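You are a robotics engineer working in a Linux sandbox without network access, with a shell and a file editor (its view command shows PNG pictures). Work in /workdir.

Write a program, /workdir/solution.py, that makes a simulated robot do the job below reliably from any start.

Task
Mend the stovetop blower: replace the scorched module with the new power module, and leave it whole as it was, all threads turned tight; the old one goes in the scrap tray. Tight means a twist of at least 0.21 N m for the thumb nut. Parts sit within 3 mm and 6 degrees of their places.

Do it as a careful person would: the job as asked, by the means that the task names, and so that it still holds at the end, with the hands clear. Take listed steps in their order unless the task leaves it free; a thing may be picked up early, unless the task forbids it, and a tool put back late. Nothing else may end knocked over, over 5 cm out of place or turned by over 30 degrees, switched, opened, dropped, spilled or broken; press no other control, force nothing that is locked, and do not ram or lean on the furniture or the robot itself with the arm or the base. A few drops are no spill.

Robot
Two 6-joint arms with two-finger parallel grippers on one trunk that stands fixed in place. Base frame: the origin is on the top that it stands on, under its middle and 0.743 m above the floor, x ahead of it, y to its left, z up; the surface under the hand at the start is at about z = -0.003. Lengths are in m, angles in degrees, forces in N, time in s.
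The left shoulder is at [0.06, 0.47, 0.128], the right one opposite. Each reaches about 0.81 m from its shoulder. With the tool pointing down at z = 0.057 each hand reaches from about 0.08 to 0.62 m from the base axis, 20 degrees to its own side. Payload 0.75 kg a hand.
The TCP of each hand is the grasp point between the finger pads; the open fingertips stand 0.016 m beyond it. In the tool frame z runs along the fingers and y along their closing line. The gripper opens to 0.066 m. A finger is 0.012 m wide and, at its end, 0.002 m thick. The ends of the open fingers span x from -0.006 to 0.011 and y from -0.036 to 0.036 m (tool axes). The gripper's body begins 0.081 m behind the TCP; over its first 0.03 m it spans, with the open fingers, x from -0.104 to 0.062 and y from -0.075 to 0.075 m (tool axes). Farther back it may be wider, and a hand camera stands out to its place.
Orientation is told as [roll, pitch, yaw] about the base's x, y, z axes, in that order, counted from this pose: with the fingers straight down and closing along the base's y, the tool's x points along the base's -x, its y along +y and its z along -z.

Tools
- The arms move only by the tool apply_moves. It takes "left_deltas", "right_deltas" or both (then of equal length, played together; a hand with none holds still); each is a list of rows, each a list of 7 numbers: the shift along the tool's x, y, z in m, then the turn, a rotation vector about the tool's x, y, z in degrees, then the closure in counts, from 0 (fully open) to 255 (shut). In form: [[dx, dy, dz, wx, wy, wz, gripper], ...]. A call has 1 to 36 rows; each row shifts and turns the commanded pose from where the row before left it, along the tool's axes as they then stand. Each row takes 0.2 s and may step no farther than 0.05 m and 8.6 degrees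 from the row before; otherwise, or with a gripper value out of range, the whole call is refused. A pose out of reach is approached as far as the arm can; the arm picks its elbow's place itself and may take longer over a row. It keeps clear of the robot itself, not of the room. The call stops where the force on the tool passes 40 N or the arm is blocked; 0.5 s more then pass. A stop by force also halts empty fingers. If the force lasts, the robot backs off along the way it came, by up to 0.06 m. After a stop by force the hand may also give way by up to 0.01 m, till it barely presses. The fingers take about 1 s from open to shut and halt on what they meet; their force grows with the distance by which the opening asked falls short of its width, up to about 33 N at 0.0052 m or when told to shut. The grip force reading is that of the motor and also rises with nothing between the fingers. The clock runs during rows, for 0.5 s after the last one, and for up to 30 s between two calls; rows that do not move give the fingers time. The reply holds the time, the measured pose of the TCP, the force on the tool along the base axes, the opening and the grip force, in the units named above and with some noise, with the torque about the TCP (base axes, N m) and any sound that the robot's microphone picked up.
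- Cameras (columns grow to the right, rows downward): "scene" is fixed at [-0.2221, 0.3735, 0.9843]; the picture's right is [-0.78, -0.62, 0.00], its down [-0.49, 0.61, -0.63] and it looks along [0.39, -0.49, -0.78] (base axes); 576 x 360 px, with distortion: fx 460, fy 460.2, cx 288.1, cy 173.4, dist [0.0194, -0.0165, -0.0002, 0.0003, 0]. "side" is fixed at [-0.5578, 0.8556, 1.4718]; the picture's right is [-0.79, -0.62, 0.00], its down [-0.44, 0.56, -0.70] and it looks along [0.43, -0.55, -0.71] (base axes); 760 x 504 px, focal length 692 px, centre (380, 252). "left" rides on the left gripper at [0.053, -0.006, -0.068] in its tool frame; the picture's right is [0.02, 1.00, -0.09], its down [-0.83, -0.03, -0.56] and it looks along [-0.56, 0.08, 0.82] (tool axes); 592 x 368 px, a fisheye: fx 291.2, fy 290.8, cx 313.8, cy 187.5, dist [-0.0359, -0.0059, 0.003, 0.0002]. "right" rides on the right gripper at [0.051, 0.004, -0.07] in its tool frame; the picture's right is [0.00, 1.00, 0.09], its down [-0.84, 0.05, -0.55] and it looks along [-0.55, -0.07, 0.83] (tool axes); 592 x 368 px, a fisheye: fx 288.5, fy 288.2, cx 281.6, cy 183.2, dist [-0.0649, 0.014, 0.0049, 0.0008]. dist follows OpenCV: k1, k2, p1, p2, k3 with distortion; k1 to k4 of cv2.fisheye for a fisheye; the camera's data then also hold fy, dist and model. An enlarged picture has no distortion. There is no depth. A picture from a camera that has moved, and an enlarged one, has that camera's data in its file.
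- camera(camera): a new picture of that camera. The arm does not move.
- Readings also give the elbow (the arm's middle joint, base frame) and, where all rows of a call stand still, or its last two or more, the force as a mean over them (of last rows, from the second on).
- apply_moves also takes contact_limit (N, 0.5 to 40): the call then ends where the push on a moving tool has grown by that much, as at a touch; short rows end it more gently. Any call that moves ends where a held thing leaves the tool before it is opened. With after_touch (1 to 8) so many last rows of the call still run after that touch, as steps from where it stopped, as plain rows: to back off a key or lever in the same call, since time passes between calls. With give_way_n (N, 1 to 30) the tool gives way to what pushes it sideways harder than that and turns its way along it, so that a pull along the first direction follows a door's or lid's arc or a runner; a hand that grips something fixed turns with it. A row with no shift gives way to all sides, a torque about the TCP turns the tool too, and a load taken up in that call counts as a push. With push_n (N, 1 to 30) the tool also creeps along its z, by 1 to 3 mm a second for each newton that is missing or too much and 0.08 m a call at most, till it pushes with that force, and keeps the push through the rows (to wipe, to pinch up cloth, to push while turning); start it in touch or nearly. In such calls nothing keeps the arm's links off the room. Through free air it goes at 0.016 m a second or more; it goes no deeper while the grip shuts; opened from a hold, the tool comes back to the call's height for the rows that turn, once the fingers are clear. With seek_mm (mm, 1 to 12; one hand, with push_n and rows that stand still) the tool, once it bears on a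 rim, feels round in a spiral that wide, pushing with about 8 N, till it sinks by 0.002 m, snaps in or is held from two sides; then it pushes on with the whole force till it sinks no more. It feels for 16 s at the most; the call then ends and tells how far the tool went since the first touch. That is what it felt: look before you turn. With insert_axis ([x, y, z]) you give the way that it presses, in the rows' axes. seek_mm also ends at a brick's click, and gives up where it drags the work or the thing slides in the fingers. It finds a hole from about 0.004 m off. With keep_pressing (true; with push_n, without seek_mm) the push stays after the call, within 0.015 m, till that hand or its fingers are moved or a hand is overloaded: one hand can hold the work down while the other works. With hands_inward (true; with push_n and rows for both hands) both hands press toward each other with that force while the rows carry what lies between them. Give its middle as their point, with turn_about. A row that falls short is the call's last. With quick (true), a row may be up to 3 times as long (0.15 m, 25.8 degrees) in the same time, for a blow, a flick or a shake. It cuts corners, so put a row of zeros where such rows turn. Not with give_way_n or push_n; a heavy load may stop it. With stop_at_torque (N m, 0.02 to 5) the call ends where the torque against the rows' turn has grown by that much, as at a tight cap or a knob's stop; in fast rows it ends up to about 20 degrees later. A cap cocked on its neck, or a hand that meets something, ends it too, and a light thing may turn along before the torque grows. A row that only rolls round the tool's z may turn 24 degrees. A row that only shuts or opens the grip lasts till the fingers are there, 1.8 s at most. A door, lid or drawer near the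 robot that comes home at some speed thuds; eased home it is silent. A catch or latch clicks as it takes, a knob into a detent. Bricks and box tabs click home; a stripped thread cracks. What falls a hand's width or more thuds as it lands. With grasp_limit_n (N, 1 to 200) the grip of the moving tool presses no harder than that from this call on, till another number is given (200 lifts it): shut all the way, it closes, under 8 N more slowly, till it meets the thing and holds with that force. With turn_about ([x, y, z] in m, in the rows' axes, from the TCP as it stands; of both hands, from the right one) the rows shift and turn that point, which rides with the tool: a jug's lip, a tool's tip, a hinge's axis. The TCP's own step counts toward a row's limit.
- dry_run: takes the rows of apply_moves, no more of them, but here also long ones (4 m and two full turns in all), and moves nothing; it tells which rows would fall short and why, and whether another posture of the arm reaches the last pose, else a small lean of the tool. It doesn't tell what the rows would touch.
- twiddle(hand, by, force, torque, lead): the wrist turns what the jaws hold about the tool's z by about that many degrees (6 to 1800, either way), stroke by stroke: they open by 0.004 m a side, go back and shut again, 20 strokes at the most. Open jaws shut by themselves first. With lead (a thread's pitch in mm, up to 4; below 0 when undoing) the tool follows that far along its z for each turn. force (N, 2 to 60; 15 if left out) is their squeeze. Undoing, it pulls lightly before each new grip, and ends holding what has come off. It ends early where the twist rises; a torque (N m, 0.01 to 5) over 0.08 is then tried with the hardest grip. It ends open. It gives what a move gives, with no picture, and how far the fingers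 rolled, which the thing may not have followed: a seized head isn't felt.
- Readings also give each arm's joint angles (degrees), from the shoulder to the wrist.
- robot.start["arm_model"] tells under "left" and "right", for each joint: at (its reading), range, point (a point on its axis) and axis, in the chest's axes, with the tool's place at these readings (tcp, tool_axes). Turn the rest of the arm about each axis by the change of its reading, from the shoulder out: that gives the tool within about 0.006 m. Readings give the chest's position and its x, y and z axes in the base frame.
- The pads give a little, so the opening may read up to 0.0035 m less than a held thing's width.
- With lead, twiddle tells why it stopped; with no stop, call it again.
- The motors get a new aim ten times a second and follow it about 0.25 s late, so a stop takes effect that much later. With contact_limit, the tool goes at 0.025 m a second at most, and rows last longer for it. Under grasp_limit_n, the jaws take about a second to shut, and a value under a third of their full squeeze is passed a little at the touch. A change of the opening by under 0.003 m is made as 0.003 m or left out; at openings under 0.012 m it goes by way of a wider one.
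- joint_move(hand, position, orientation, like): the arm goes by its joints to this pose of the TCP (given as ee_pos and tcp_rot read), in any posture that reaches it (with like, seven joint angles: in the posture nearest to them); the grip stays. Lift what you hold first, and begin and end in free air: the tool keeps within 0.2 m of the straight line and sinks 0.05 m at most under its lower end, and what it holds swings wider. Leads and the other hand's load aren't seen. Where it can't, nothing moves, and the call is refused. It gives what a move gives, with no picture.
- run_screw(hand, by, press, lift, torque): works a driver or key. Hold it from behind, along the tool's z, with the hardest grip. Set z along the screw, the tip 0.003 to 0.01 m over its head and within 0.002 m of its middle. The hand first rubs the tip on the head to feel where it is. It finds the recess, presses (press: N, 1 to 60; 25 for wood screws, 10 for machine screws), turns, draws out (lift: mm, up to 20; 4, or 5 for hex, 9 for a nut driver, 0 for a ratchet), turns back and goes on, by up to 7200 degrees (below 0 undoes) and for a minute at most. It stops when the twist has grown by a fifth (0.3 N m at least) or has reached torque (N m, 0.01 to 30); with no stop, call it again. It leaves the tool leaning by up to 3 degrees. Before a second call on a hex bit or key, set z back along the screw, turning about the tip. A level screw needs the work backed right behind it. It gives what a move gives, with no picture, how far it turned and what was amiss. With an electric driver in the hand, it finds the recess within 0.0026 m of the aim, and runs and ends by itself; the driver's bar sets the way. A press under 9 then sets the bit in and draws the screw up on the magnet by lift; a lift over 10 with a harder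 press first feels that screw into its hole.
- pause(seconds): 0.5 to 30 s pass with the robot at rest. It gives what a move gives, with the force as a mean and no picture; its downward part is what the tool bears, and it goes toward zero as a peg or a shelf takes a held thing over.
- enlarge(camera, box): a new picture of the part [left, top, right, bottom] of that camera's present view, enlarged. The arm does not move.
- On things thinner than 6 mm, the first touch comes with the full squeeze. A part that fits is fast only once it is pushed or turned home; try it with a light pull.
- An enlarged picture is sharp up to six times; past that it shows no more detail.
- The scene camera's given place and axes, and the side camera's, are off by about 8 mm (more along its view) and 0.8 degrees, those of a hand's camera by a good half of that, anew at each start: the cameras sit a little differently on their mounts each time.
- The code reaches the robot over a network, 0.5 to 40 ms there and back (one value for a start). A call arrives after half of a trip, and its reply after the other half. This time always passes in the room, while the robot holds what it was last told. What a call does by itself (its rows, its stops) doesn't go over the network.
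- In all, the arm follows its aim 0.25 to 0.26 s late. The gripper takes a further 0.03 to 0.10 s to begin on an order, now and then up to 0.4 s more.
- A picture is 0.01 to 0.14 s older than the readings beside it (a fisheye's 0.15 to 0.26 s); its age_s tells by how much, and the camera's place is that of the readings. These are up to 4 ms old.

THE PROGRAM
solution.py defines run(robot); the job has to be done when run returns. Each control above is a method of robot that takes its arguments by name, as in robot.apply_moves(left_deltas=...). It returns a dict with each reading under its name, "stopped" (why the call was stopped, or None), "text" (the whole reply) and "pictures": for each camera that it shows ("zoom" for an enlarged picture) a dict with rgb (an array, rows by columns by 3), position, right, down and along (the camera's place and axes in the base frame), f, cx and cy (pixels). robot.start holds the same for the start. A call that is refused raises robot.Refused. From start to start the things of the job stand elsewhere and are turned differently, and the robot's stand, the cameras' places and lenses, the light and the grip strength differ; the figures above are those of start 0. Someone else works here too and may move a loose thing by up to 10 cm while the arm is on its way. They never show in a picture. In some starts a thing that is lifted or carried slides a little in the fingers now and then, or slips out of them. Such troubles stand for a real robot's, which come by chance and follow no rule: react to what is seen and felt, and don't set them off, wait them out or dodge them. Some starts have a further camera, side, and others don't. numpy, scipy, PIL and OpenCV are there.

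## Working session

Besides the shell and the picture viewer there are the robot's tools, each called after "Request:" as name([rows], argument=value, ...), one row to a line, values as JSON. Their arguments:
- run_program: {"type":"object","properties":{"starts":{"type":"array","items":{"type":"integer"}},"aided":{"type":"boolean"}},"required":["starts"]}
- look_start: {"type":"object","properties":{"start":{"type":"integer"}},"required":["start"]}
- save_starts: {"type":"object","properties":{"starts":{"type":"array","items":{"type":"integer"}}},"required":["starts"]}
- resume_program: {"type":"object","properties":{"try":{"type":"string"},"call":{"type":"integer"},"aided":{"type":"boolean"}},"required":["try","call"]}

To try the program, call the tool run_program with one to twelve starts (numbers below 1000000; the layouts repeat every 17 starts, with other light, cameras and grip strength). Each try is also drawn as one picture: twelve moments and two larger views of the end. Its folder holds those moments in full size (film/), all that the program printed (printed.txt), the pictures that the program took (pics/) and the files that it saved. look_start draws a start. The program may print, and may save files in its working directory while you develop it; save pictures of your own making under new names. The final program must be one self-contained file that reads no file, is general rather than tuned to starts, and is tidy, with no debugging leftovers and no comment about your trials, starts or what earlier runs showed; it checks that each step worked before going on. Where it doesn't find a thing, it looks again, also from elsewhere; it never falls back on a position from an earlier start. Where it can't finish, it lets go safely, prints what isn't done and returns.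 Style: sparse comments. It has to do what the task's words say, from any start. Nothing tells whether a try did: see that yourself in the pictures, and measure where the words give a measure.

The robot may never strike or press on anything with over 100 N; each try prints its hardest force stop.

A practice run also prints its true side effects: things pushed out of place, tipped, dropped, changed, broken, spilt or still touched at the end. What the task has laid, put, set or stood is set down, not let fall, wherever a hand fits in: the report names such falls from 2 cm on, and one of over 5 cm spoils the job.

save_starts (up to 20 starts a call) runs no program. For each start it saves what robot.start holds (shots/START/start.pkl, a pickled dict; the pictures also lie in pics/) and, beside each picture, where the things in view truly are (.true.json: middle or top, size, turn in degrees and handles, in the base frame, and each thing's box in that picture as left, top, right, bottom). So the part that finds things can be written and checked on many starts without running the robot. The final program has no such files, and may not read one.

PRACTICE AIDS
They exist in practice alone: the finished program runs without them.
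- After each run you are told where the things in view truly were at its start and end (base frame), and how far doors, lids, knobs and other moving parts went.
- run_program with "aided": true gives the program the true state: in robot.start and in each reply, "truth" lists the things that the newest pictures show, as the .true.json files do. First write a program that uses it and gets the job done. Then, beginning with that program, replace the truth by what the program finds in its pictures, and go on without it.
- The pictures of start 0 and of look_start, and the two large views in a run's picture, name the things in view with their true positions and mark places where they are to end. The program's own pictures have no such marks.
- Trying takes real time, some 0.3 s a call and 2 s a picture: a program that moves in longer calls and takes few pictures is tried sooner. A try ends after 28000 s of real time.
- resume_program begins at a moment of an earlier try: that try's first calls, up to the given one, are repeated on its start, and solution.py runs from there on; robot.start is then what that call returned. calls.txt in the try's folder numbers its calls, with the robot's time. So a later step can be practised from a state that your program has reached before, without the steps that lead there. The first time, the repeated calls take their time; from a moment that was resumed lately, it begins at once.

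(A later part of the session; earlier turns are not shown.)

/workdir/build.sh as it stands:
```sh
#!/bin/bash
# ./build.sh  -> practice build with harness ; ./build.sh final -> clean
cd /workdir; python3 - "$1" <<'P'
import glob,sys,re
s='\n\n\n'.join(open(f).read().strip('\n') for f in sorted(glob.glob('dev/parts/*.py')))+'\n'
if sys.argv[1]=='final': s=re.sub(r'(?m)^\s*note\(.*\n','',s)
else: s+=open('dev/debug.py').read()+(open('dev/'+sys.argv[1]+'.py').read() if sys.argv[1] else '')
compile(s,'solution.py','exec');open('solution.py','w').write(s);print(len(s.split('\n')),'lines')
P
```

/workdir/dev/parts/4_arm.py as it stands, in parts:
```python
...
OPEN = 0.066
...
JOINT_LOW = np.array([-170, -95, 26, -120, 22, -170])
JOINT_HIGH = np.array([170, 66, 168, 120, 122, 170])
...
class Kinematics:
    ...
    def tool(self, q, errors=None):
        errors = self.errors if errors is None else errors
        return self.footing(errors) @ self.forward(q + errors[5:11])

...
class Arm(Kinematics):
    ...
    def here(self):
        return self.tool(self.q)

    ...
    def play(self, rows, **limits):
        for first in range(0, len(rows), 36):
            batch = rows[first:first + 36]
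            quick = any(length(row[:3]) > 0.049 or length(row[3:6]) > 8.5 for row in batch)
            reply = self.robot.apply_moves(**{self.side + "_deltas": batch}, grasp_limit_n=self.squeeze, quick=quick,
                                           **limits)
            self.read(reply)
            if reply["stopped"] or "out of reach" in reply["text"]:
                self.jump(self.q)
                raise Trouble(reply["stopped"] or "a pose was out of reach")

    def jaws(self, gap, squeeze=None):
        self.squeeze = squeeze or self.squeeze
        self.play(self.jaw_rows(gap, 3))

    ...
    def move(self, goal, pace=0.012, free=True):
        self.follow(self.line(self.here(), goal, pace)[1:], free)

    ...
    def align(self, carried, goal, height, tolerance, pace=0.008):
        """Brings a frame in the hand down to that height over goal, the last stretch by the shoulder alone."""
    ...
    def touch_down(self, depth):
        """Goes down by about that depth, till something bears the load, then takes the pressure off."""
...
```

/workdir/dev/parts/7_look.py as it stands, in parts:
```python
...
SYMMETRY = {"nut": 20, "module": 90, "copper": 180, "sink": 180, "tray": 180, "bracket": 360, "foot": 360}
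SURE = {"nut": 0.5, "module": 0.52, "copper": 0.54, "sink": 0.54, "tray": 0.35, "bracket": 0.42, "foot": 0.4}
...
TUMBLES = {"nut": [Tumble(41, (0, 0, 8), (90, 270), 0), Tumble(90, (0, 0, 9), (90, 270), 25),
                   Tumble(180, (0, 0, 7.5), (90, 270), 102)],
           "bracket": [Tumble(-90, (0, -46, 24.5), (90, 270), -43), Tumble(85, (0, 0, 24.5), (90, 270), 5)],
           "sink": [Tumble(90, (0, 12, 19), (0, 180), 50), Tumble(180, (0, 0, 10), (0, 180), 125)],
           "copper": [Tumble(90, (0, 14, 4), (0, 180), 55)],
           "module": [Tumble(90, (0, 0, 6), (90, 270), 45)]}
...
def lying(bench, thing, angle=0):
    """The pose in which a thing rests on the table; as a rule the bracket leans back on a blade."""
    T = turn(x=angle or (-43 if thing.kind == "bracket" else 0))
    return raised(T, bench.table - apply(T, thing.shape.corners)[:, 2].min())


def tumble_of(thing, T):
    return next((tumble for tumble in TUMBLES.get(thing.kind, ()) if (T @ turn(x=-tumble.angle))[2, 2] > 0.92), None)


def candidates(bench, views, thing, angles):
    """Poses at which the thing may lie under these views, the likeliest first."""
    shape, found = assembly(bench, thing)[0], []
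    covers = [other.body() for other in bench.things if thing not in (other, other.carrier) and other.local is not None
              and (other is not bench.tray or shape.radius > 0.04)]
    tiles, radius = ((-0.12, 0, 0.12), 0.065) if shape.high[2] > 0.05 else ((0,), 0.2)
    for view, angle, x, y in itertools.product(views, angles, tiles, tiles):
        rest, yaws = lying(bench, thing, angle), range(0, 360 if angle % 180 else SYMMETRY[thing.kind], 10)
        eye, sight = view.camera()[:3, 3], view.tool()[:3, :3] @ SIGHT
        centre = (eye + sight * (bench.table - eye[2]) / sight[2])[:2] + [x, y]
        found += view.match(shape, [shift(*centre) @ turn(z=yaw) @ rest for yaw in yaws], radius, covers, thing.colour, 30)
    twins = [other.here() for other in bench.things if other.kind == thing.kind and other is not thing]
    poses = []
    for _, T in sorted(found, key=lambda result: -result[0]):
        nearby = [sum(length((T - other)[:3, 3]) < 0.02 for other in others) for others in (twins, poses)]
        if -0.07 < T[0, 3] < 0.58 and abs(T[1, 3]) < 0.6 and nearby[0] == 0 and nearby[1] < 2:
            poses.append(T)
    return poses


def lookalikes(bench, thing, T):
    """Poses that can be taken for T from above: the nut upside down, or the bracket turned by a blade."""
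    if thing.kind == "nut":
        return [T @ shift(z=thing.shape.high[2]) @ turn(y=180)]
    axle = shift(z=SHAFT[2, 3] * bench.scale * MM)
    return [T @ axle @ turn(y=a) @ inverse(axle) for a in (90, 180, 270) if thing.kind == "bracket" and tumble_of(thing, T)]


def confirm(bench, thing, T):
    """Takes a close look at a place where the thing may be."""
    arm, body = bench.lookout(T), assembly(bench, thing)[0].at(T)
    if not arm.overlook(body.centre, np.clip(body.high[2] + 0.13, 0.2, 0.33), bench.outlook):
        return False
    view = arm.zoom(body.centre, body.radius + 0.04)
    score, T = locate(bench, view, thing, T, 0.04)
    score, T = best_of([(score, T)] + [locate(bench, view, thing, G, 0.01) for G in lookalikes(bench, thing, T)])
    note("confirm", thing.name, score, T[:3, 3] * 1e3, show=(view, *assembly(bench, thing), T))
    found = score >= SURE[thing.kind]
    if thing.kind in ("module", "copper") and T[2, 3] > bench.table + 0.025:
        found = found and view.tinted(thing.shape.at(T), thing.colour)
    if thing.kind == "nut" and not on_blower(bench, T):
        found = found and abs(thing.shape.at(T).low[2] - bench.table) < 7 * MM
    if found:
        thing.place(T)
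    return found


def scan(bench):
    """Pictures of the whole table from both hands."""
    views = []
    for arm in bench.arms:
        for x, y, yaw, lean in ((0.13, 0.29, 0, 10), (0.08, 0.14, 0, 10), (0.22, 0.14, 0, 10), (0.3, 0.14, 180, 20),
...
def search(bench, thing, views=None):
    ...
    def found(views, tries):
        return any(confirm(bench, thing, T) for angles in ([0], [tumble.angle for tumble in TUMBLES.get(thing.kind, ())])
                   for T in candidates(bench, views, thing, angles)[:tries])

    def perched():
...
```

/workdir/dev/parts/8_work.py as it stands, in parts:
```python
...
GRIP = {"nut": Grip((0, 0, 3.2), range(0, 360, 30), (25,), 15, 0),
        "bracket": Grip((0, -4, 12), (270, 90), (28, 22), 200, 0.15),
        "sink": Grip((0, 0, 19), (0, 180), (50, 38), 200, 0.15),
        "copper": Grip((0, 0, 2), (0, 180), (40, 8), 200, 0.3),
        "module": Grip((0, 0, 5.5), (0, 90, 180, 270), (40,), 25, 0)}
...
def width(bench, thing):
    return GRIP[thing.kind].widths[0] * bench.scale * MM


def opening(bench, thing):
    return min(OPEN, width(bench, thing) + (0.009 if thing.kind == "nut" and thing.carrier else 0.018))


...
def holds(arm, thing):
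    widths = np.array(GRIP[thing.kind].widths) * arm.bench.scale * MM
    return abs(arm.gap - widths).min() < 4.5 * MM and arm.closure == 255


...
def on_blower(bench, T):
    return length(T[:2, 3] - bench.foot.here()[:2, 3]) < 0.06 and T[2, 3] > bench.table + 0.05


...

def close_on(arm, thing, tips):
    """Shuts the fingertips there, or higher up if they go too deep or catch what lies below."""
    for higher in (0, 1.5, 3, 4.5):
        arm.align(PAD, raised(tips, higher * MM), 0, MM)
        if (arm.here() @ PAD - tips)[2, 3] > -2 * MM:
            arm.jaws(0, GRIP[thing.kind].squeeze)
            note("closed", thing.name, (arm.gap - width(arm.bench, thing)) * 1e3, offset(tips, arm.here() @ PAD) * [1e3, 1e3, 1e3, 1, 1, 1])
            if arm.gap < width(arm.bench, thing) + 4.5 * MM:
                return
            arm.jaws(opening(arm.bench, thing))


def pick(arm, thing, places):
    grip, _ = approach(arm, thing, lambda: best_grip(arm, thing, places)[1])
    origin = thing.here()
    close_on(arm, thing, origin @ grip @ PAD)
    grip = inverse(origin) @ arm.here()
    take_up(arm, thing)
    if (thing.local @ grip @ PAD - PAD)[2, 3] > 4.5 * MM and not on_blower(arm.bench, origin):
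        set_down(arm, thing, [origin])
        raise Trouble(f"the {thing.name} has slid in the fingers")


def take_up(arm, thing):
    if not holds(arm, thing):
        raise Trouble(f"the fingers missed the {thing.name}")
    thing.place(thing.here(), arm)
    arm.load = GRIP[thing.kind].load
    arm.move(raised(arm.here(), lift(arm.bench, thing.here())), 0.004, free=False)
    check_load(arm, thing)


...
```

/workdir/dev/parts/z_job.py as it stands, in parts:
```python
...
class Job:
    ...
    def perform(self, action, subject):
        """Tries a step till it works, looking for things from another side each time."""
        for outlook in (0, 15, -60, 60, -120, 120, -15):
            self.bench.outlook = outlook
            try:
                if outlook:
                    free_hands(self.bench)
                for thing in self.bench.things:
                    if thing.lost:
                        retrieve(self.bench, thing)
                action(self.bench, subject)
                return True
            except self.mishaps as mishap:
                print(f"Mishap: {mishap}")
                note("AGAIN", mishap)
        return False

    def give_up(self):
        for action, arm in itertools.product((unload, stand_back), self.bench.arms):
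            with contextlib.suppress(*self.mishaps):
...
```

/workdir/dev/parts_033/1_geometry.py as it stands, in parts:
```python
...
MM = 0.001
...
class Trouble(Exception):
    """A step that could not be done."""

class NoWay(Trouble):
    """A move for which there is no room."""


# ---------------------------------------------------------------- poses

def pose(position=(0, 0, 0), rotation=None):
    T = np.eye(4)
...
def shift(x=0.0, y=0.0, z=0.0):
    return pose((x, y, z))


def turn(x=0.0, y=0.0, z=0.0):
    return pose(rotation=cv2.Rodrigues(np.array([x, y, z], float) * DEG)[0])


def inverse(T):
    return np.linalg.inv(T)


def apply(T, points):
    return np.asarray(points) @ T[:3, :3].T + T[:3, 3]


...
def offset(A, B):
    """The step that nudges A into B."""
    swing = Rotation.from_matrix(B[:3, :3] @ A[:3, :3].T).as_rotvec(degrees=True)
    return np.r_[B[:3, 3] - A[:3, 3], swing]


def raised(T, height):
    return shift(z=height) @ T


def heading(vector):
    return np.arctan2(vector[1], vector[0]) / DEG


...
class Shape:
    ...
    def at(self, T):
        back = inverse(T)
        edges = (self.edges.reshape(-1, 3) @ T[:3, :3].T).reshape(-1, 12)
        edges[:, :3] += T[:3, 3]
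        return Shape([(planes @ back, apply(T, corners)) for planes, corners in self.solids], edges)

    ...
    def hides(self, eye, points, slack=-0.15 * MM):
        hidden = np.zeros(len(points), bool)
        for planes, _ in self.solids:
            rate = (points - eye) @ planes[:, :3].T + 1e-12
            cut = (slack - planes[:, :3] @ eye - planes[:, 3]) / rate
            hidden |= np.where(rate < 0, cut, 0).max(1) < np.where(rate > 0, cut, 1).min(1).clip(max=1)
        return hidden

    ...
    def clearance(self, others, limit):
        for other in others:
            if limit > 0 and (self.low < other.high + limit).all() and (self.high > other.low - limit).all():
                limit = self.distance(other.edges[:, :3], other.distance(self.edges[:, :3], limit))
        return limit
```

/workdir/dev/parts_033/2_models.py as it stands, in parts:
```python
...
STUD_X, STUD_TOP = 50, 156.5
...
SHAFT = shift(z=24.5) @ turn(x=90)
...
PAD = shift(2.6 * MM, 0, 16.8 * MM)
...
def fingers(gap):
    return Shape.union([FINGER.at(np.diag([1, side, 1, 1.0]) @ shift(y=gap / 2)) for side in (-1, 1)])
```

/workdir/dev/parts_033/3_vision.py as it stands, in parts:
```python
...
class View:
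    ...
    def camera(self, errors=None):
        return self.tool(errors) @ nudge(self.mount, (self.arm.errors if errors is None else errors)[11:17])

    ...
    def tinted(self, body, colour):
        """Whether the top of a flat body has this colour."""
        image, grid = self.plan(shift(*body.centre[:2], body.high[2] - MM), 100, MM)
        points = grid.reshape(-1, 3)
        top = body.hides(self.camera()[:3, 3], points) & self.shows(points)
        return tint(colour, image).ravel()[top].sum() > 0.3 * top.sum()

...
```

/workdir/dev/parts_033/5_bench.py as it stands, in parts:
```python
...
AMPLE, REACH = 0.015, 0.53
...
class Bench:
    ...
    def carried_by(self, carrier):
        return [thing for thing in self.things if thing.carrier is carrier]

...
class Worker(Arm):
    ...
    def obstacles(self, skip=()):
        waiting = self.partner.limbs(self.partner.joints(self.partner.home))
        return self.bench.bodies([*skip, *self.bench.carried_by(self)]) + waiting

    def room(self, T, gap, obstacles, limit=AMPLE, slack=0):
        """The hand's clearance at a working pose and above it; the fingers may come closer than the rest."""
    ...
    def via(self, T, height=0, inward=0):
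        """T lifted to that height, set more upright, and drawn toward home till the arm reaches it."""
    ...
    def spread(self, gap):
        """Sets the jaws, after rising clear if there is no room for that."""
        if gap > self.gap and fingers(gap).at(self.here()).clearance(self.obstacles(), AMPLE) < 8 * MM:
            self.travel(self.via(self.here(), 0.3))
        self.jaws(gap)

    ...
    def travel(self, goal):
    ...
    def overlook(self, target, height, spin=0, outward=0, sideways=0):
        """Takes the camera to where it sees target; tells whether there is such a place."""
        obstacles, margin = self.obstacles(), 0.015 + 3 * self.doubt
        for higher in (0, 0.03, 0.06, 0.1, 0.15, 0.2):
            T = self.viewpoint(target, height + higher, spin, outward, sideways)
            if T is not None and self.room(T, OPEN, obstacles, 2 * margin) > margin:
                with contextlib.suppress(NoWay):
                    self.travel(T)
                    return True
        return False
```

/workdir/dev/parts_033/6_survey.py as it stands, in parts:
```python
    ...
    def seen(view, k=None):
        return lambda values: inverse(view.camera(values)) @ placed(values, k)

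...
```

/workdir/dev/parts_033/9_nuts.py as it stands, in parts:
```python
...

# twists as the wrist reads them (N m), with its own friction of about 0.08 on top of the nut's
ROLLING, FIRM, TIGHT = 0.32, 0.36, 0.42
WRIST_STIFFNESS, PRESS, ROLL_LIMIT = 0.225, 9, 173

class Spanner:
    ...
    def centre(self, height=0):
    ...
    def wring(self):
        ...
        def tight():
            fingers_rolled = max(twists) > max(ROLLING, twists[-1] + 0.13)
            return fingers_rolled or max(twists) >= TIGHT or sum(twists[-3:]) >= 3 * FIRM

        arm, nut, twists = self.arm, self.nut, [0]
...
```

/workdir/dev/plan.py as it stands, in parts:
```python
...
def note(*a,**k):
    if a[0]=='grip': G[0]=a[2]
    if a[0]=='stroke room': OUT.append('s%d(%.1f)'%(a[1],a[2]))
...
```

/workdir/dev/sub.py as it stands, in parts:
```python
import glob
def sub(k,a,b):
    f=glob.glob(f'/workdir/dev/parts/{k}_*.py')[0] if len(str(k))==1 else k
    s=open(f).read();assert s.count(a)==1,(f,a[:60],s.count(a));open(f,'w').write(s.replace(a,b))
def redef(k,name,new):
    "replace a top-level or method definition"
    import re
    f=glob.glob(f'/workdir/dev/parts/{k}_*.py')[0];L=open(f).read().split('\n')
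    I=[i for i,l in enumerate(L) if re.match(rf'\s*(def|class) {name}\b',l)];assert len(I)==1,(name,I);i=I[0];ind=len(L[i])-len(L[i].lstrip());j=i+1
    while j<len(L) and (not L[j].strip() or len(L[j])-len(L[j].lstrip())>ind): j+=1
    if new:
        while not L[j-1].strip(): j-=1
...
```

View /workdir/pics/m.png

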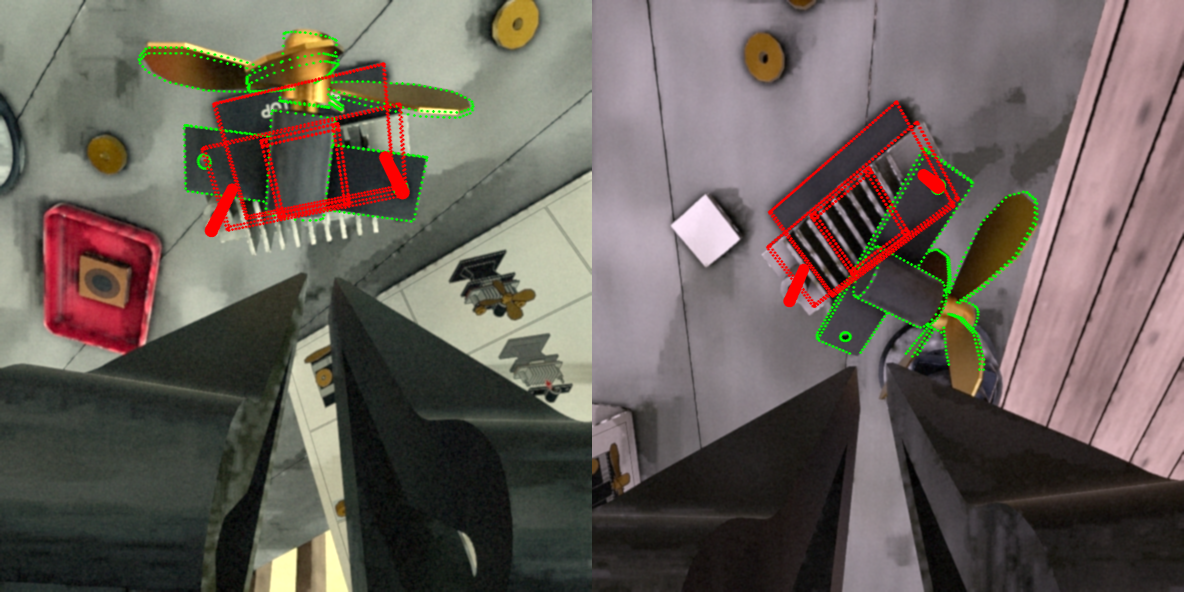

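```bash
cd /workdir/dev; cp -r parts parts_034; python3 - <<'E'
from sub import *
redef(7,'lookalikes','''
def lookalikes(bench, thing, T):
    """Other ways of lying that can be taken for T from above."""
    if thing.kind == "nut":
        return [T @ shift(z=thing.shape.high[2]) @ turn(y=180)]
    if thing.kind == "bracket" and tumble_of(thing, T):
        axle = shift(z=SHAFT[2, 3] * bench.scale * MM)
        return [T @ axle @ turn(y=angle) @ inverse(axle) for angle in (90, 180, 270)]
    if thing.kind in ("bracket", "sink", "copper") and on_blower(bench, T):
        studs = [shift(x * bench.scale * MM) for x in (-STUD_X, STUD_X)]
        return [bench.foot.here() @ thing.seat @ stud @ turn(z=swing) @ inverse(stud)
                for stud in studs for swing in (-60, -40, -20, 20, 40, 60)]
    if thing.kind == "sink":
        faces = [turn(z=heading(T[:2, 0]) + yaw) @ lying(bench, thing, angle)
                 for angle, yaw in ((0, 0), (90, 0), (90, 180), (180, 0))]
        return [shift(*(thing.shape.at(T).centre - thing.shape.at(face).centre)[:2]) @ face for face in faces]
    return []


def plausible(bench, view, thing, T):
    """Whether a fit can be the thing itself, rather than its likeness in something else."""
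    body = thing.shape.at(T)
    if thing.kind in ("module", "copper") and T[2, 3] > bench.table + 0.025:
        return view.tinted(body, thing.colour)
    if thing.kind == "nut" and not on_blower(bench, T):
        return abs(body.low[2] - bench.table) < 7 * MM
    if thing.kind == "sink" and T[2, 2] < -0.5 and view.tinted(body, "warm"):
        return False
    covers = [*bench.fixtures, bench.foot.body()] if thing.kind in ("sink", "bracket") else []
    return not any(cover.hides(view.camera()[:3, 3], body.centre[None])[0] for cover in covers)
''')
sub(7,'''    found = score >= SURE[thing.kind]
    if thing.kind in ("module", "copper") and T[2, 3] > bench.table + 0.025:
        found = found and view.tinted(thing.shape.at(T), thing.colour)
    if thing.kind == "nut" and not on_blower(bench, T):
        found = found and abs(thing.shape.at(T).low[2] - bench.table) < 7 * MM
''','''    found = score >= SURE[thing.kind] and plausible(bench, view, thing, T)
''')
sub(7,'def candidates(bench, views, thing, angles):','def candidates(bench, views, thing, angle):')
sub(7,'''    for view, angle, x, y in itertools.product(views, angles, tiles, tiles):
        rest, yaws = lying(bench, thing, angle), range(0, 360 if angle % 180 else SYMMETRY[thing.kind], 10)
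''','''    rest, yaws = lying(bench, thing, angle), range(0, 360 if angle % 180 else SYMMETRY[thing.kind], 10)
    for view, x, y in itertools.product(views, tiles, tiles):
''')
sub(7,'''        return any(confirm(bench, thing, T) for angles in ([0], [tumble.angle for tumble in TUMBLES.get(thing.kind, ())])
                   for T in candidates(bench, views, thing, angles)[:tries])
''','''        angles = [0] + [tumble.angle for tumble in TUMBLES.get(thing.kind, ())]
        return any(confirm(bench, thing, T) for angle in angles for T in candidates(bench, views, thing, angle)[:tries])
''')
sub(5,'''        if gap > self.gap and fingers(gap).at(self.here()).clearance(self.obstacles(), AMPLE) < 8 * MM:
            self.travel(self.via(self.here(), 0.3))
''','''        if gap > self.gap + 2 * MM and fingers(gap).at(self.here()).clearance(self.obstacles(), AMPLE) < 8 * MM:
            self.travel(self.via(self.tool(self.q.clip(JOINT_LOW + 2, JOINT_HIGH - 2)), 0.3))
''')
sub(5,'''                    self.travel(T)
                    return True
''','''                    self.travel(T)
                    if self.gap < OPEN / 2 and not self.bench.carried_by(self):
                        self.jaws(OPEN)
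                    return True
''')
sub(1,'''class NoWay(Trouble):
    """A move for which there is no room."""
''','''class NoWay(Trouble):
    """A move for which there is no room."""


class Bump(Trouble):
    """A move that was stopped by force."""
''')
sub(4,'''                raise Trouble(reply["stopped"] or "a pose was out of reach")
''','''                reason = reply["stopped"] or "a pose was out of reach"
                raise Bump(reason) if "force" in reason or "blocked" in reason else Trouble(reason)
''')
sub('z','''        for outlook in (0, 15, -60, 60, -120, 120, -15):
''','''        bumps = 0
        for outlook in (0, 15, -60, 60, -120, 120, -15):
''')
sub('z','''                note("AGAIN", mishap)
''','''                note("AGAIN", mishap)
                bumps += isinstance(mishap, Bump)
            if bumps > 2:
                break
''')
redef(8,'close_on','''
def feel_top(arm, thing, tips):
    """Touches a part from above with the fingers half shut; gives how much higher it is than it was seen."""
    top = apply(thing.here(), [0, 0, thing.shape.high[2]])[2]
    arm.jaws(width(arm.bench, thing) / 2)
    arm.align(PAD, raised(tips, top - tips[2, 3]), 5 * MM, 2 * MM)
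    arm.touch_down(5 * MM)
    error = fingers(arm.gap).at(arm.here()).low[2] - top
    note("felt", thing.name, error * 1e3, (arm.bench.foot.here()[2, 3] + error - arm.bench.table) * 1e3)
    arm.move(raised(arm.here(), 0.015), 0.004, free=False)
    arm.jaws(opening(arm.bench, thing))
    return np.clip(error, -4 * MM, 4 * MM)


def close_on(arm, thing, tips, slack):
    """Shuts the fingertips there, or higher up if they go deeper than slack or catch what lies below."""
    higher = 0
    for _ in range(6):
        arm.align(PAD, raised(tips, higher), 0, MM)
        higher += 0.5 * MM
        if (arm.here() @ PAD - tips)[2, 3] > -slack:
            arm.jaws(0, GRIP[thing.kind].squeeze)
            note("closed", thing.name, (arm.gap - width(arm.bench, thing)) * 1e3, offset(tips, arm.here() @ PAD) * [1e3, 1e3, 1e3, 1, 1, 1])
            if arm.gap < width(arm.bench, thing) + 4.5 * MM:
                return
            arm.jaws(opening(arm.bench, thing))
            higher += MM
''')
sub(8,'''    close_on(arm, thing, origin @ grip @ PAD)
''','''    tips, slack = origin @ grip @ PAD, 2 * MM
    if thing.kind == "copper" and thing.carrier:
        # the module beneath is just as wide, so the fingertips have to stay above it
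        corner = tips[2, 3] - fingers(arm.gap).at(origin @ grip).low[2]
        tips, slack = raised(tips, feel_top(arm, thing, tips) + corner + 0.4 * MM), 1.4 * MM
    close_on(arm, thing, tips, slack)
''')
sub(8,'''    if not holds(arm, thing):
        raise Trouble(f"the fingers missed the {thing.name}")
''','''    if not holds(arm, thing):
        thing.lost = True
        raise Trouble(f"the fingers missed the {thing.name}")
''')
sub(9,'''            fingers_rolled = max(twists) > max(ROLLING, twists[-1] + 0.13)
            return fingers_rolled or max(twists) >= TIGHT or sum(twists[-3:]) >= 3 * FIRM
''','''            fingers_rolled = max(twists) > max(TIGHT[5], twists[-1] + 0.13)
            return fingers_rolled or any(sum(twists[-steps:]) >= steps * twist for steps, twist in TIGHT.items())
''')
sub(9,'''# twists as the wrist reads them (N m), with its own friction of about 0.08 on top of the nut's
ROLLING, FIRM, TIGHT = 0.32, 0.36, 0.42
''','''# the mean twist (N m) over so many steps that counts as tight; about 0.08 of it is the wrist's own friction
TIGHT = {1: 0.42, 3: 0.36, 5: 0.32}
''')
E
cd ..; ./build.sh
```

```text
2023 lines
```

Request:
run_program(starts=[136,137,138,139,140,141,142,143,144,145,146,147])

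```text
start 136: the program ran to its end; ended at 2286 s after 1177 calls; force stops 0; side effects: none; picture: runs/035_start136/film.png
truly, at the start (base frame, m): blower foot middle [0.129, 0.068, 0.077], turned -10.0 degrees; power module middle [0.099, -0.051, 0.003], turned -172.0 degrees; copper plate middle [0.129, 0.068, 0.093], turned -10.0 degrees; heat sink middle [0.129, 0.068, 0.117], turned -10.0 degrees; motor bracket middle [0.126, 0.055, 0.156], turned -10.0 degrees; propeller middle [0.121, 0.025, 0.162], turned -10.0 degrees; thumb nut middle [0.078, 0.077, 0.152], turned -10.0 degrees; thumb nut middle [0.179, 0.059, 0.153], turned 65.0 degrees; scorched module middle [0.129, 0.068, 0.083], turned -10.0 degrees; scrap top [0.069, -0.234, 0.0], turned 6.0 degrees; leaflet middle [0.449, 0.2, 0.136], turned -81.0 degrees; scrap tray middle [0.069, -0.234, 0.009], turned 6.0 degrees
truly, at the end (base frame, m): blower foot middle [0.129, 0.07, 0.077], turned -14.0 degrees; power module middle [0.129, 0.07, 0.083], turned 166.0 degrees; copper plate middle [0.129, 0.071, 0.093], turned -14.0 degrees; heat sink middle [0.129, 0.071, 0.117], turned -14.0 degrees; motor bracket middle [0.126, 0.057, 0.156], turned -14.0 degrees; propeller middle [0.118, 0.027, 0.162], turned -14.0 degrees; thumb nut middle [0.079, 0.083, 0.152], turned -172.0 degrees; thumb nut middle [0.179, 0.058, 0.152], turned 148.0 degrees; scorched module middle [0.071, -0.236, 0.007], turned 97.0 degrees; scrap top [0.069, -0.234, 0.0], turned 6.0 degrees; leaflet middle [0.449, 0.2, 0.136], turned -81.0 degrees; scrap tray middle [0.069, -0.234, 0.009], turned 6.0 degrees
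The blower is mended, and the scorched module is in the scrap tray.
1177 calls 2437 s

start 137: the program ran to its end; ended at 2122 s after 1070 calls; force stops 0; side effects: none; picture: runs/035_start137/film.png
truly, at the start (base frame, m): blower foot middle [0.257, -0.101, 0.076], turned -91.0 degrees; power module middle [0.273, 0.095, -0.001], turned 111.0 degrees; copper plate middle [0.257, -0.101, 0.093], turned -91.0 degrees; heat sink middle [0.257, -0.101, 0.117], turned -91.0 degrees; motor bracket middle [0.243, -0.101, 0.158], turned -91.0 degrees; propeller middle [0.212, -0.1, 0.164], turned -91.0 degrees; thumb nut middle [0.259, -0.048, 0.155], turned -61.0 degrees; thumb nut middle [0.256, -0.154, 0.154], turned -91.0 degrees; scrap top [0.218, -0.299, -0.004], turned -89.0 degrees; scrap tray middle [0.218, -0.299, 0.004], turned -89.0 degrees; leaflet middle [0.481, 0.306, 0.118], turned -78.0 degrees
truly, at the end (base frame, m): blower foot middle [0.261, -0.102, 0.076], turned -95.0 degrees; power module middle [0.261, -0.102, 0.082], turned 175.0 degrees; copper plate middle [0.262, -0.103, 0.093], turned -95.0 degrees; heat sink middle [0.261, -0.103, 0.117], turned -95.0 degrees; motor bracket middle [0.247, -0.101, 0.158], turned -94.0 degrees; propeller middle [0.216, -0.099, 0.164], turned -94.0 degrees; thumb nut middle [0.265, -0.049, 0.154], turned 52.0 degrees; thumb nut middle [0.256, -0.155, 0.154], turned -26.0 degrees; scorched module middle [0.218, -0.307, 0.003], turned -179.0 degrees; scrap top [0.218, -0.299, -0.004], turned -89.0 degrees; scrap tray middle [0.218, -0.299, 0.004], turned -89.0 degrees; leaflet middle [0.481, 0.306, 0.118], turned -78.0 degrees
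The blower is mended, and the scorched module is in the scrap tray.
1070 calls 2298 s

start 138: the program ran to its end; ended at 2106 s after 1012 calls; force stops 1, the hardest at 42 N; side effects: none; picture: runs/035_start138/film.png
truly, at the start (base frame, m): blower foot middle [0.135, -0.053, 0.081], turned -68.0 degrees; power module middle [0.151, 0.073, 0.002], turned -180.0 degrees; copper plate middle [0.135, -0.053, 0.097], turned -68.0 degrees; heat sink middle [0.135, -0.053, 0.122], turned -68.0 degrees; motor bracket middle [0.122, -0.058, 0.164], turned -68.0 degrees; propeller middle [0.092, -0.07, 0.17], turned -68.0 degrees; thumb nut middle [0.115, -0.003, 0.161], turned -135.0 degrees; thumb nut middle [0.155, -0.104, 0.162], turned 54.0 degrees; scorched module middle [0.135, -0.053, 0.087], turned -68.0 degrees; scrap top [0.136, -0.288, 0.0], turned -87.0 degrees; scrap tray middle [0.136, -0.288, 0.008], turned -87.0 degrees; leaflet middle [0.446, 0.212, 0.12], turned -99.0 degrees
truly, at the end (base frame, m): blower foot middle [0.132, -0.051, 0.081], turned -67.0 degrees; power module middle [0.132, -0.051, 0.087], turned -157.0 degrees; copper plate middle [0.131, -0.052, 0.097], turned -67.0 degrees; heat sink middle [0.131, -0.051, 0.122], turned -66.0 degrees; motor bracket middle [0.119, -0.056, 0.164], turned -67.0 degrees; propeller middle [0.089, -0.069, 0.17], turned -67.0 degrees; thumb nut middle [0.11, -0.001, 0.16], turned 19.0 degrees; thumb nut middle [0.153, -0.101, 0.16], turned 57.0 degrees; scorched module middle [0.135, -0.292, 0.006], turned -177.0 degrees; scrap top [0.136, -0.288, 0.0], turned -87.0 degrees; leaflet middle [0.446, 0.212, 0.12], turned -99.0 degrees; scrap tray middle [0.136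, -0.288, 0.008], turned -87.0 degrees
Mishap: stopped in row 7 (right hand): the held thing left the tool; the commanded pose is now the measured one
Mishap: stopped in row 14 (right hand): the force on the tool passed its limit at 42 N (the readings are from after the stop); the commanded pose is now the measured one
The blower is mended, and the scorched module is in the scrap tray.
1012 calls 2286 s

start 139: the program ran to its end; ended at 2231 s after 1114 calls; force stops 0; side effects: none; picture: runs/035_start139/film.png
truly, at the start (base frame, m): blower foot middle [0.248, 0.117, 0.078], turned -110.0 degrees; power module middle [0.112, 0.013, 0.0], turned 177.0 degrees; copper plate middle [0.248, 0.117, 0.095], turned -110.0 degrees; heat sink middle [0.248, 0.117, 0.119], turned -110.0 degrees; motor bracket middle [0.235, 0.122, 0.161], turned -110.0 degrees; propeller middle [0.205, 0.133, 0.167], turned -110.0 degrees; thumb nut middle [0.266, 0.168, 0.157], turned 0.0 degrees; thumb nut middle [0.229, 0.067, 0.156], turned -110.0 degrees; scorched module middle [0.248, 0.117, 0.084], turned -110.0 degrees; scrap top [0.051, -0.173, -0.002], turned -88.0 degrees; leaflet middle [0.466, 0.385, 0.132], turned -84.0 degrees
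truly, at the end (base frame, m): blower foot middle [0.249, 0.117, 0.078], turned -110.0 degrees; power module middle [0.249, 0.117, 0.084], turned 69.0 degrees; copper plate middle [0.248, 0.117, 0.095], turned -111.0 degrees; heat sink middle [0.249, 0.116, 0.119], turned -111.0 degrees; motor bracket middle [0.236, 0.121, 0.161], turned -111.0 degrees; propeller middle [0.206, 0.132, 0.167], turned -111.0 degrees; thumb nut middle [0.268, 0.167, 0.156], turned 73.0 degrees; thumb nut middle [0.23, 0.066, 0.156], turned 69.0 degrees; scorched module middle [0.048, -0.173, 0.004], turned -178.0 degrees; scrap top [0.051, -0.173, -0.002], turned -88.0 degrees; leaflet middle [0.466, 0.385, 0.132], turned -84.0 degrees
The blower is mended, and the scorched module is in the scrap tray.
1114 calls 2338 s

start 140: the program ran to its end; ended at 1627 s after 723 calls; force stops 0; side effects: none; picture: runs/035_start140/film.png
truly, at the start (base frame, m): blower foot middle [0.185, -0.064, 0.073], turned -92.0 degrees; power module middle [-0.004, -0.181, -0.002], turned -175.0 degrees; copper plate middle [0.185, -0.064, 0.089], turned -92.0 degrees; heat sink middle [0.185, -0.064, 0.113], turned -92.0 degrees; motor bracket middle [0.172, -0.064, 0.153], turned -92.0 degrees; propeller middle [0.141, -0.063, 0.159], turned -92.0 degrees; thumb nut middle [0.187, -0.012, 0.15], turned -33.0 degrees; thumb nut middle [0.183, -0.116, 0.151], turned 156.0 degrees; scorched module middle [0.185, -0.064, 0.079], turned -92.0 degrees; scrap top [0.191, -0.242, -0.004], turned -104.0 degrees; leaflet middle [0.386, 0.395, 0.132], turned -106.0 degrees; scrap tray middle [0.191, -0.242, 0.004], turned -104.0 degrees
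truly, at the end (base frame, m): blower foot middle [0.185, -0.067, 0.073], turned -92.0 degrees; power module middle [0.185, -0.068, 0.079], turned 88.0 degrees; copper plate middle [0.185, -0.067, 0.089], turned -92.0 degrees; heat sink middle [0.185, -0.068, 0.113], turned -92.0 degrees; motor bracket middle [0.172, -0.067, 0.153], turned -92.0 degrees; propeller middle [0.141, -0.067, 0.159], turned -92.0 degrees; thumb nut middle [0.187, -0.015, 0.149], turned 87.0 degrees; thumb nut middle [0.184, -0.119, 0.149], turned -2.0 degrees; scorched module middle [0.192, -0.243, 0.002], turned 167.0 degrees; scrap top [0.191, -0.242, -0.004], turned -104.0 degrees; leaflet middle [0.386, 0.395, 0.132], turned -106.0 degrees; scrap tray middle [0.191, -0.242, 0.004], turned -104.0 degrees
The blower is mended, and the scorched module is in the scrap tray.
723 calls 1613 s

start 141: the program ran to its end; ended at 1884 s after 942 calls; force stops 0; side effects: none; picture: runs/035_start141/film.png
truly, at the start (base frame, m): blower foot middle [0.2, 0.204, 0.074], turned -121.0 degrees; power module middle [0.098, -0.159, -0.001], turned -124.0 degrees; copper plate middle [0.2, 0.204, 0.09], turned -121.0 degrees; heat sink middle [0.2, 0.204, 0.114], turned -121.0 degrees; motor bracket middle [0.188, 0.211, 0.153], turned -121.0 degrees; propeller middle [0.162, 0.227, 0.159], turned -121.0 degrees; thumb nut middle [0.226, 0.249, 0.151], turned -158.0 degrees; thumb nut middle [0.173, 0.16, 0.151], turned -180.0 degrees; scrap top [0.155, -0.021, -0.003], turned -62.0 degrees; leaflet middle [0.447, 0.245, 0.127], turned -97.0 degrees
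truly, at the end (base frame, m): blower foot middle [0.196, 0.203, 0.074], turned -123.0 degrees; power module middle [0.196, 0.204, 0.08], turned 57.0 degrees; copper plate middle [0.195, 0.204, 0.09], turned -123.0 degrees; heat sink middle [0.196, 0.204, 0.114], turned -123.0 degrees; motor bracket middle [0.184, 0.211, 0.153], turned -123.0 degrees; propeller middle [0.158, 0.228, 0.159], turned -123.0 degrees; thumb nut middle [0.224, 0.247, 0.149], turned -176.0 degrees; thumb nut middle [0.168, 0.16, 0.15], turned 10.0 degrees; scorched module middle [0.153, -0.016, 0.003], turned 28.0 degrees; scrap top [0.155, -0.021, -0.003], turned -62.0 degrees; leaflet middle [0.447, 0.245, 0.127], turned -97.0 degrees
The blower is mended, and the scorched module is in the scrap tray.
942 calls 1944 s

start 142: the program ran to its end; ended at 2471 s after 1245 calls; force stops 0; side effects: none; picture: runs/035_start142/film.png
truly, at the start (base frame, m): blower foot middle [0.285, 0.029, 0.07], turned -86.0 degrees; power module middle [0.08, 0.072, 0.0], turned 7.0 degrees; copper plate middle [0.285, 0.029, 0.086], turned -86.0 degrees; heat sink middle [0.285, 0.029, 0.108], turned -86.0 degrees; motor bracket middle [0.273, 0.028, 0.146], turned -86.0 degrees; propeller middle [0.244, 0.026, 0.151], turned -86.0 degrees; thumb nut middle [0.282, 0.078, 0.142], turned -86.0 degrees; thumb nut middle [0.289, -0.02, 0.143], turned -161.0 degrees; scrap top [0.147, -0.274, -0.002], turned -79.0 degrees; leaflet middle [0.462, 0.165, 0.121], turned -95.0 degrees; scrap tray middle [0.147, -0.274, 0.006], turned -79.0 degrees
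truly, at the end (base frame, m): blower foot middle [0.292, 0.029, 0.07], turned -97.0 degrees; power module middle [0.292, 0.029, 0.076], turned -97.0 degrees; copper plate middle [0.292, 0.029, 0.086], turned -97.0 degrees; heat sink middle [0.292, 0.029, 0.108], turned -97.0 degrees; motor bracket middle [0.279, 0.031, 0.146], turned -97.0 degrees; propeller middle [0.251, 0.034, 0.151], turned -97.0 degrees; thumb nut middle [0.298, 0.077, 0.142], turned 77.0 degrees; thumb nut middle [0.286, -0.02, 0.141], turned -71.0 degrees; scorched module middle [0.144, -0.275, 0.004], turned 11.0 degrees; scrap top [0.147, -0.274, -0.002], turned -79.0 degrees; scrap tray middle [0.147, -0.274, 0.006], turned -79.0 degrees; leaflet middle [0.462, 0.165, 0.121], turned -95.0 degrees
Mishap: stopped in row 8 (left hand): the held thing left the tool; the commanded pose is now the measured one
The blower is mended, and the scorched module is in the scrap tray.
1245 calls 2601 s

start 143: the program ran to its end; ended at 1785 s after 754 calls; force stops 0; side effects: none; picture: runs/035_start143/film.png
truly, at the start (base frame, m): blower foot middle [0.199, 0.185, 0.067], turned -107.0 degrees; power module middle [0.172, -0.008, -0.003], turned -82.0 degrees; copper plate middle [0.199, 0.185, 0.082], turned -107.0 degrees; heat sink middle [0.199, 0.185, 0.105], turned -107.0 degrees; motor bracket middle [0.187, 0.188, 0.142], turned -107.0 degrees; propeller middle [0.159, 0.197, 0.148], turned -107.0 degrees; thumb nut middle [0.213, 0.231, 0.14], turned 102.0 degrees; thumb nut middle [0.185, 0.138, 0.138], turned -107.0 degrees; scrap top [0.223, -0.11, -0.005], turned 130.0 degrees; leaflet middle [0.398, 0.236, 0.123], turned -94.0 degrees
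truly, at the end (base frame, m): blower foot middle [0.201, 0.184, 0.067], turned -109.0 degrees; power module middle [0.201, 0.185, 0.073], turned 161.0 degrees; copper plate middle [0.201, 0.185, 0.082], turned -109.0 degrees; heat sink middle [0.2, 0.184, 0.105], turned -109.0 degrees; motor bracket middle [0.189, 0.189, 0.142], turned -109.0 degrees; propeller middle [0.162, 0.199, 0.148], turned -109.0 degrees; thumb nut middle [0.217, 0.231, 0.138], turned -43.0 degrees; thumb nut middle [0.185, 0.138, 0.138], turned 173.0 degrees; scorched module middle [0.223, -0.111, 0.001], turned -50.0 degrees; scrap top [0.223, -0.11, -0.005], turned 130.0 degrees; leaflet middle [0.398, 0.236, 0.123], turned -94.0 degrees
The blower is mended, and the scorched module is in the scrap tray.
754 calls 1822 s

start 144: the program ran to its end; ended at 2227 s after 1194 calls; force stops 0; side effects: none; picture: runs/035_start144/film.png
truly, at the start (base frame, m): blower foot middle [0.132, 0.002, 0.068], turned -72.0 degrees; power module middle [0.04, -0.147, -0.004], turned -155.0 degrees; heat sink middle [0.132, 0.002, 0.107], turned -72.0 degrees; motor bracket middle [0.12, -0.002, 0.145], turned -72.0 degrees; propeller middle [0.092, -0.012, 0.15], turned -72.0 degrees; thumb nut middle [0.117, 0.049, 0.141], turned 54.0 degrees; thumb nut middle [0.148, -0.046, 0.142], turned 105.0 degrees; scrap top [0.22, -0.119, -0.006], turned 24.0 degrees; leaflet middle [0.363, 0.297, 0.133], turned -78.0 degrees; scrap tray middle [0.22, -0.119, 0.002], turned 24.0 degrees
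truly, at the end (base frame, m): blower foot middle [0.111, 0.003, 0.068], turned -67.0 degrees; power module middle [0.112, 0.004, 0.074], turned 113.0 degrees; copper plate middle [0.111, 0.004, 0.084], turned -67.0 degrees; heat sink middle [0.111, 0.004, 0.107], turned -67.0 degrees; motor bracket middle [0.1, -0.002, 0.145], turned -67.0 degrees; propeller middle [0.073, -0.013, 0.15], turned -67.0 degrees; thumb nut middle [0.092, 0.049, 0.141], turned 82.0 degrees; thumb nut middle [0.131, -0.042, 0.141], turned -129.0 degrees; scorched module middle [0.219, -0.122, 0.0], turned -67.0 degrees; scrap top [0.22, -0.119, -0.006], turned 24.0 degrees; leaflet middle [0.363, 0.297, 0.133], turned -78.0 degrees
The blower is mended, and the scorched module is in the scrap tray.
1194 calls 2357 s

start 145: the program ran to its end; ended at 2356 s after 1078 calls; force stops 0; side effects: none; picture: runs/035_start145/film.png
truly, at the start (base frame, m): blower foot middle [0.136, -0.013, 0.077], turned -100.0 degrees; power module middle [0.043, -0.113, 0.002], turned -159.0 degrees; copper plate middle [0.136, -0.013, 0.093], turned -100.0 degrees; heat sink middle [0.136, -0.013, 0.117], turned -100.0 degrees; motor bracket middle [0.123, -0.01, 0.157], turned -100.0 degrees; propeller middle [0.093, -0.005, 0.163], turned -100.0 degrees; thumb nut middle [0.146, 0.038, 0.155], turned -116.0 degrees; thumb nut middle [0.127, -0.064, 0.153], turned -100.0 degrees; scorched module middle [0.136, -0.013, 0.083], turned -100.0 degrees; scrap top [0.222, -0.257, 0.0], turned -89.0 degrees; leaflet middle [0.326, 0.369, 0.12], turned -76.0 degrees; scrap tray middle [0.222, -0.257, 0.008], turned -89.0 degrees
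truly, at the end (base frame, m): blower foot middle [0.137, -0.013, 0.077], turned -103.0 degrees; power module middle [0.137, -0.014, 0.083], turned -14.0 degrees; copper plate middle [0.137, -0.014, 0.093], turned -103.0 degrees; heat sink middle [0.138, -0.013, 0.117], turned -103.0 degrees; motor bracket middle [0.124, -0.011, 0.157], turned -104.0 degrees; propeller middle [0.094, -0.003, 0.163], turned -104.0 degrees; thumb nut middle [0.149, 0.037, 0.153], turned -57.0 degrees; thumb nut middle [0.125, -0.064, 0.153], turned -22.0 degrees; scorched module middle [0.219, -0.26, 0.006], turned -179.0 degrees; scrap top [0.222, -0.257, 0.0], turned -89.0 degrees; leaflet middle [0.326, 0.369, 0.12], turned -76.0 degrees; scrap tray middle [0.222, -0.257, 0.008], turned -89.0 degrees
Mishap: stopped in row 13 (right hand): the held thing left the tool; the commanded pose is now the measured one
Mishap: the blower can't be found
Mishap: the heat sink can't be found
The blower is mended, and the scorched module is in the scrap tray.
1078 calls 2394 s

start 146: the program ran to its end; ended at 2089 s after 1047 calls; force stops 1, the hardest at 43 N; side effects: none; picture: runs/035_start146/film.png
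truly, at the start (base frame, m): blower foot middle [0.131, 0.097, 0.071], turned -32.0 degrees; power module middle [0.106, -0.274, 0.004], turned 159.0 degrees; copper plate middle [0.131, 0.097, 0.085], turned -32.0 degrees; heat sink middle [0.131, 0.097, 0.107], turned -32.0 degrees; motor bracket middle [0.125, 0.087, 0.142], turned -32.0 degrees; propeller middle [0.11, 0.063, 0.147], turned -32.0 degrees; thumb nut middle [0.092, 0.122, 0.14], turned 25.0 degrees; thumb nut middle [0.17, 0.072, 0.14], turned -42.0 degrees; scorched module middle [0.131, 0.097, 0.076], turned -32.0 degrees; scrap top [0.254, -0.13, 0.002], turned 128.0 degrees; leaflet middle [0.421, 0.205, 0.123], turned -103.0 degrees
truly, at the end (base frame, m): blower foot middle [0.137, 0.103, 0.071], turned -39.0 degrees; power module middle [0.137, 0.103, 0.076], turned -129.0 degrees; copper plate middle [0.137, 0.103, 0.085], turned -39.0 degrees; heat sink middle [0.136, 0.103, 0.107], turned -39.0 degrees; motor bracket middle [0.129, 0.093, 0.142], turned -39.0 degrees; propeller middle [0.111, 0.072, 0.147], turned -39.0 degrees; thumb nut middle [0.101, 0.132, 0.139], turned -117.0 degrees; thumb nut middle [0.172, 0.073, 0.139], turned -57.0 degrees; scorched module middle [0.252, -0.135, 0.008], turned -142.0 degrees; scrap top [0.254, -0.13, 0.002], turned 128.0 degrees; leaflet middle [0.421, 0.205, 0.123], turned -103.0 degrees; scrap tray middle [0.254, -0.13, 0.01], turned 128.0 degrees
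Mishap: the fingers missed the power module
Mishap: stopped in row 11 (left hand): the force on the tool passed its limit at 43 N (the readings are from after the stop); the commanded pose is now the measured one
The blower is mended, and the scorched module is in the scrap tray.
1047 calls 2054 s

start 147: the program ran to its end; ended at 1931 s after 957 calls; force stops 0; side effects: none; picture: runs/035_start147/film.png
truly, at the start (base frame, m): blower foot middle [0.154, -0.141, 0.067], turned -108.0 degrees; power module middle [0.111, 0.012, 0.0], turned 51.0 degrees; copper plate middle [0.154, -0.141, 0.081], turned -108.0 degrees; heat sink middle [0.154, -0.141, 0.102], turned -108.0 degrees; motor bracket middle [0.143, -0.138, 0.138], turned -108.0 degrees; propeller middle [0.117, -0.129, 0.143], turned -108.0 degrees; thumb nut middle [0.169, -0.097, 0.136], turned 8.0 degrees; thumb nut middle [0.14, -0.185, 0.134], turned -108.0 degrees; scorched module middle [0.154, -0.141, 0.072], turned -108.0 degrees; scrap top [0.023, -0.307, -0.002], turned -163.0 degrees; leaflet middle [0.46, 0.161, 0.135], turned -97.0 degrees; scrap tray middle [0.023, -0.307, 0.006], turned -163.0 degrees
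truly, at the end (base frame, m): blower foot middle [0.153, -0.145, 0.067], turned -114.0 degrees; power module middle [0.153, -0.144, 0.072], turned 66.0 degrees; copper plate middle [0.153, -0.144, 0.081], turned -114.0 degrees; heat sink middle [0.153, -0.144, 0.102], turned -114.0 degrees; motor bracket middle [0.141, -0.139, 0.138], turned -114.0 degrees; propeller middle [0.116, -0.128, 0.143], turned -114.0 degrees; thumb nut middle [0.171, -0.102, 0.134], turned 69.0 degrees; thumb nut middle [0.134, -0.187, 0.134], turned 44.0 degrees; scorched module middle [0.025, -0.314, 0.003], turned -73.0 degrees; scrap top [0.023, -0.307, -0.002], turned -163.0 degrees; leaflet middle [0.46, 0.161, 0.135], turned -97.0 degrees; scrap tray middle [0.023, -0.307, 0.006], turned -163.0 degrees
Mishap: the copper plate doesn't go onto the studs
Mishap: the copper plate doesn't go onto the studs
The blower is mended, and the scorched module is in the scrap tray.
957 calls 2033 s
```

```bash
cd /workdir; cp -r dev/parts dev/parts_035; rm -f runs/034*/dbg/*.pkl; rm -rf runs/035*/pics; du -sh .; grep -h felt runs/035*/log.txt | awk '{printf "%s/%s ", $5,$6}'; echo; ./ag '035_start138' 4 3; ./ag 035_start146 5 4;  ./mv_ '035_*'
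```

```text
5.2G	.
0.64/-0.72 1.07/0.04 1.78/-0.79 2.01/-0.67 1.79/-0.87 -0.13/-0.94 0.16/-1.16 -0.98/-1.07 -0.21/-1.12 -1.19/-1.11 -0.48/-0.62 -0.22/0.05 
## 035_start138
217 look blower .58 [.3 .2 .1 .1 -.2 .1]
218 look second nut .66 [-.4 .1 -.1 -.5 .1 0]
218 pull True 8.07 .16
219 !! stopped in row 7 (right hand): the held thing left the tool; the commanded pose is now the measured one ['stopped in row 7 (right hand): the he
220 AGAIN stopped in row 7 (right hand): the held thing left the tool; the commanded pose is now the measured one
225 confirm second nut .61 [155.9 -102.9 157.2]
226 look blower .57 [-.9 -.6 -.2 -.1 .2 .2]
226 misfit second nut .74 [-.2 -.4 6.7 -1.9 .3 -1.4]
484 entry 0 0 [3.8 3.6] [-.2 -.1 59.3 -.4 .7 .3]
486 look heat sink .69 [-.2 .1 -.3 0 0 0]
486 entry 0 0 [11.2 9.4] [-.4 -.5 52.7 -1.4 .9 .4]
487 !! stopped in row 14 (right hand): the force on the tool passed its limit at 42 N (the readings are from after the stop); the commanded pose is no
488 AGAIN stopped in row 14 (right hand): the force on the tool passed its limit at 42 N (the readings are from after the stop); the commanded pose is
490 look heat sink .72 [.5 -3.2 17.8 -2.4 -.7 .5]
492 look heat sink .73 [.4 .3 -.2 -.2 0 -.1]
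494 look blower .51 [.3 -.7 0 0 0 .3]
## 035_start146
368 look power module .79 [-.2 -.3 .4 .1 -.1 .2]
368 grip power module 10.78
369 grip power module 10.78
372 look power module .79 [-.4 .8 -.4 0 -.1 -.1]
380 closed power module -37.02 [.5 .8 -2.0 0 -.3 -.1]
380 AGAIN the fingers missed the power module
391 confirm power module .82 [94.4 -.3 -5.2]
391 grip power module .74
391 grip power module 4.07
392 grip power module 4.07
523 look heat sink .77 [-.1 0 .3 0 .1 0]
523 entry 0 0 [3.6 3.5] [.2 0 50.6 .4 -.3 .1]
525 look heat sink .76 [.2 -.2 -.1 -.1 0 0]
525 entry 0 0 [9.7 10.5] [.5 0 44.0 1.3 -.2 .1]
526 !! stopped in row 11 (left hand): the force on the tool passed its limit at 43 N (the readings are from after the stop); the commanded pose is now
527 AGAIN stopped in row 11 (left hand): the force on the tool passed its limit at 43 N (the readings are from after the stop); the commanded pose is 
529 look heat sink .75 [-2.0 1.6 11.8 .4 1.2 .3]
531 look heat sink .75 [.1 .3 .1 0 .2 0]
533 look blower .61 [-.1 -.3 0 0 0 0]
535 look heat sink .75 [-.3 .1 .1 -.1 .1 .1]
035:136
035:137
035:138
035:139
035:140
035:141
035:142 575:put_sec(2,-4,-7°/8) 805:tigh180(1,3,-6°/38)
035:143
035:144 73:takefir(-11,-8,7°/16) 707:tigh149(-6,8,-4°/41)
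035:145 891:tigh206(-1,2,-3°/17)
035:146 743:tigh166(4,2,-6°/30)
035:147
```

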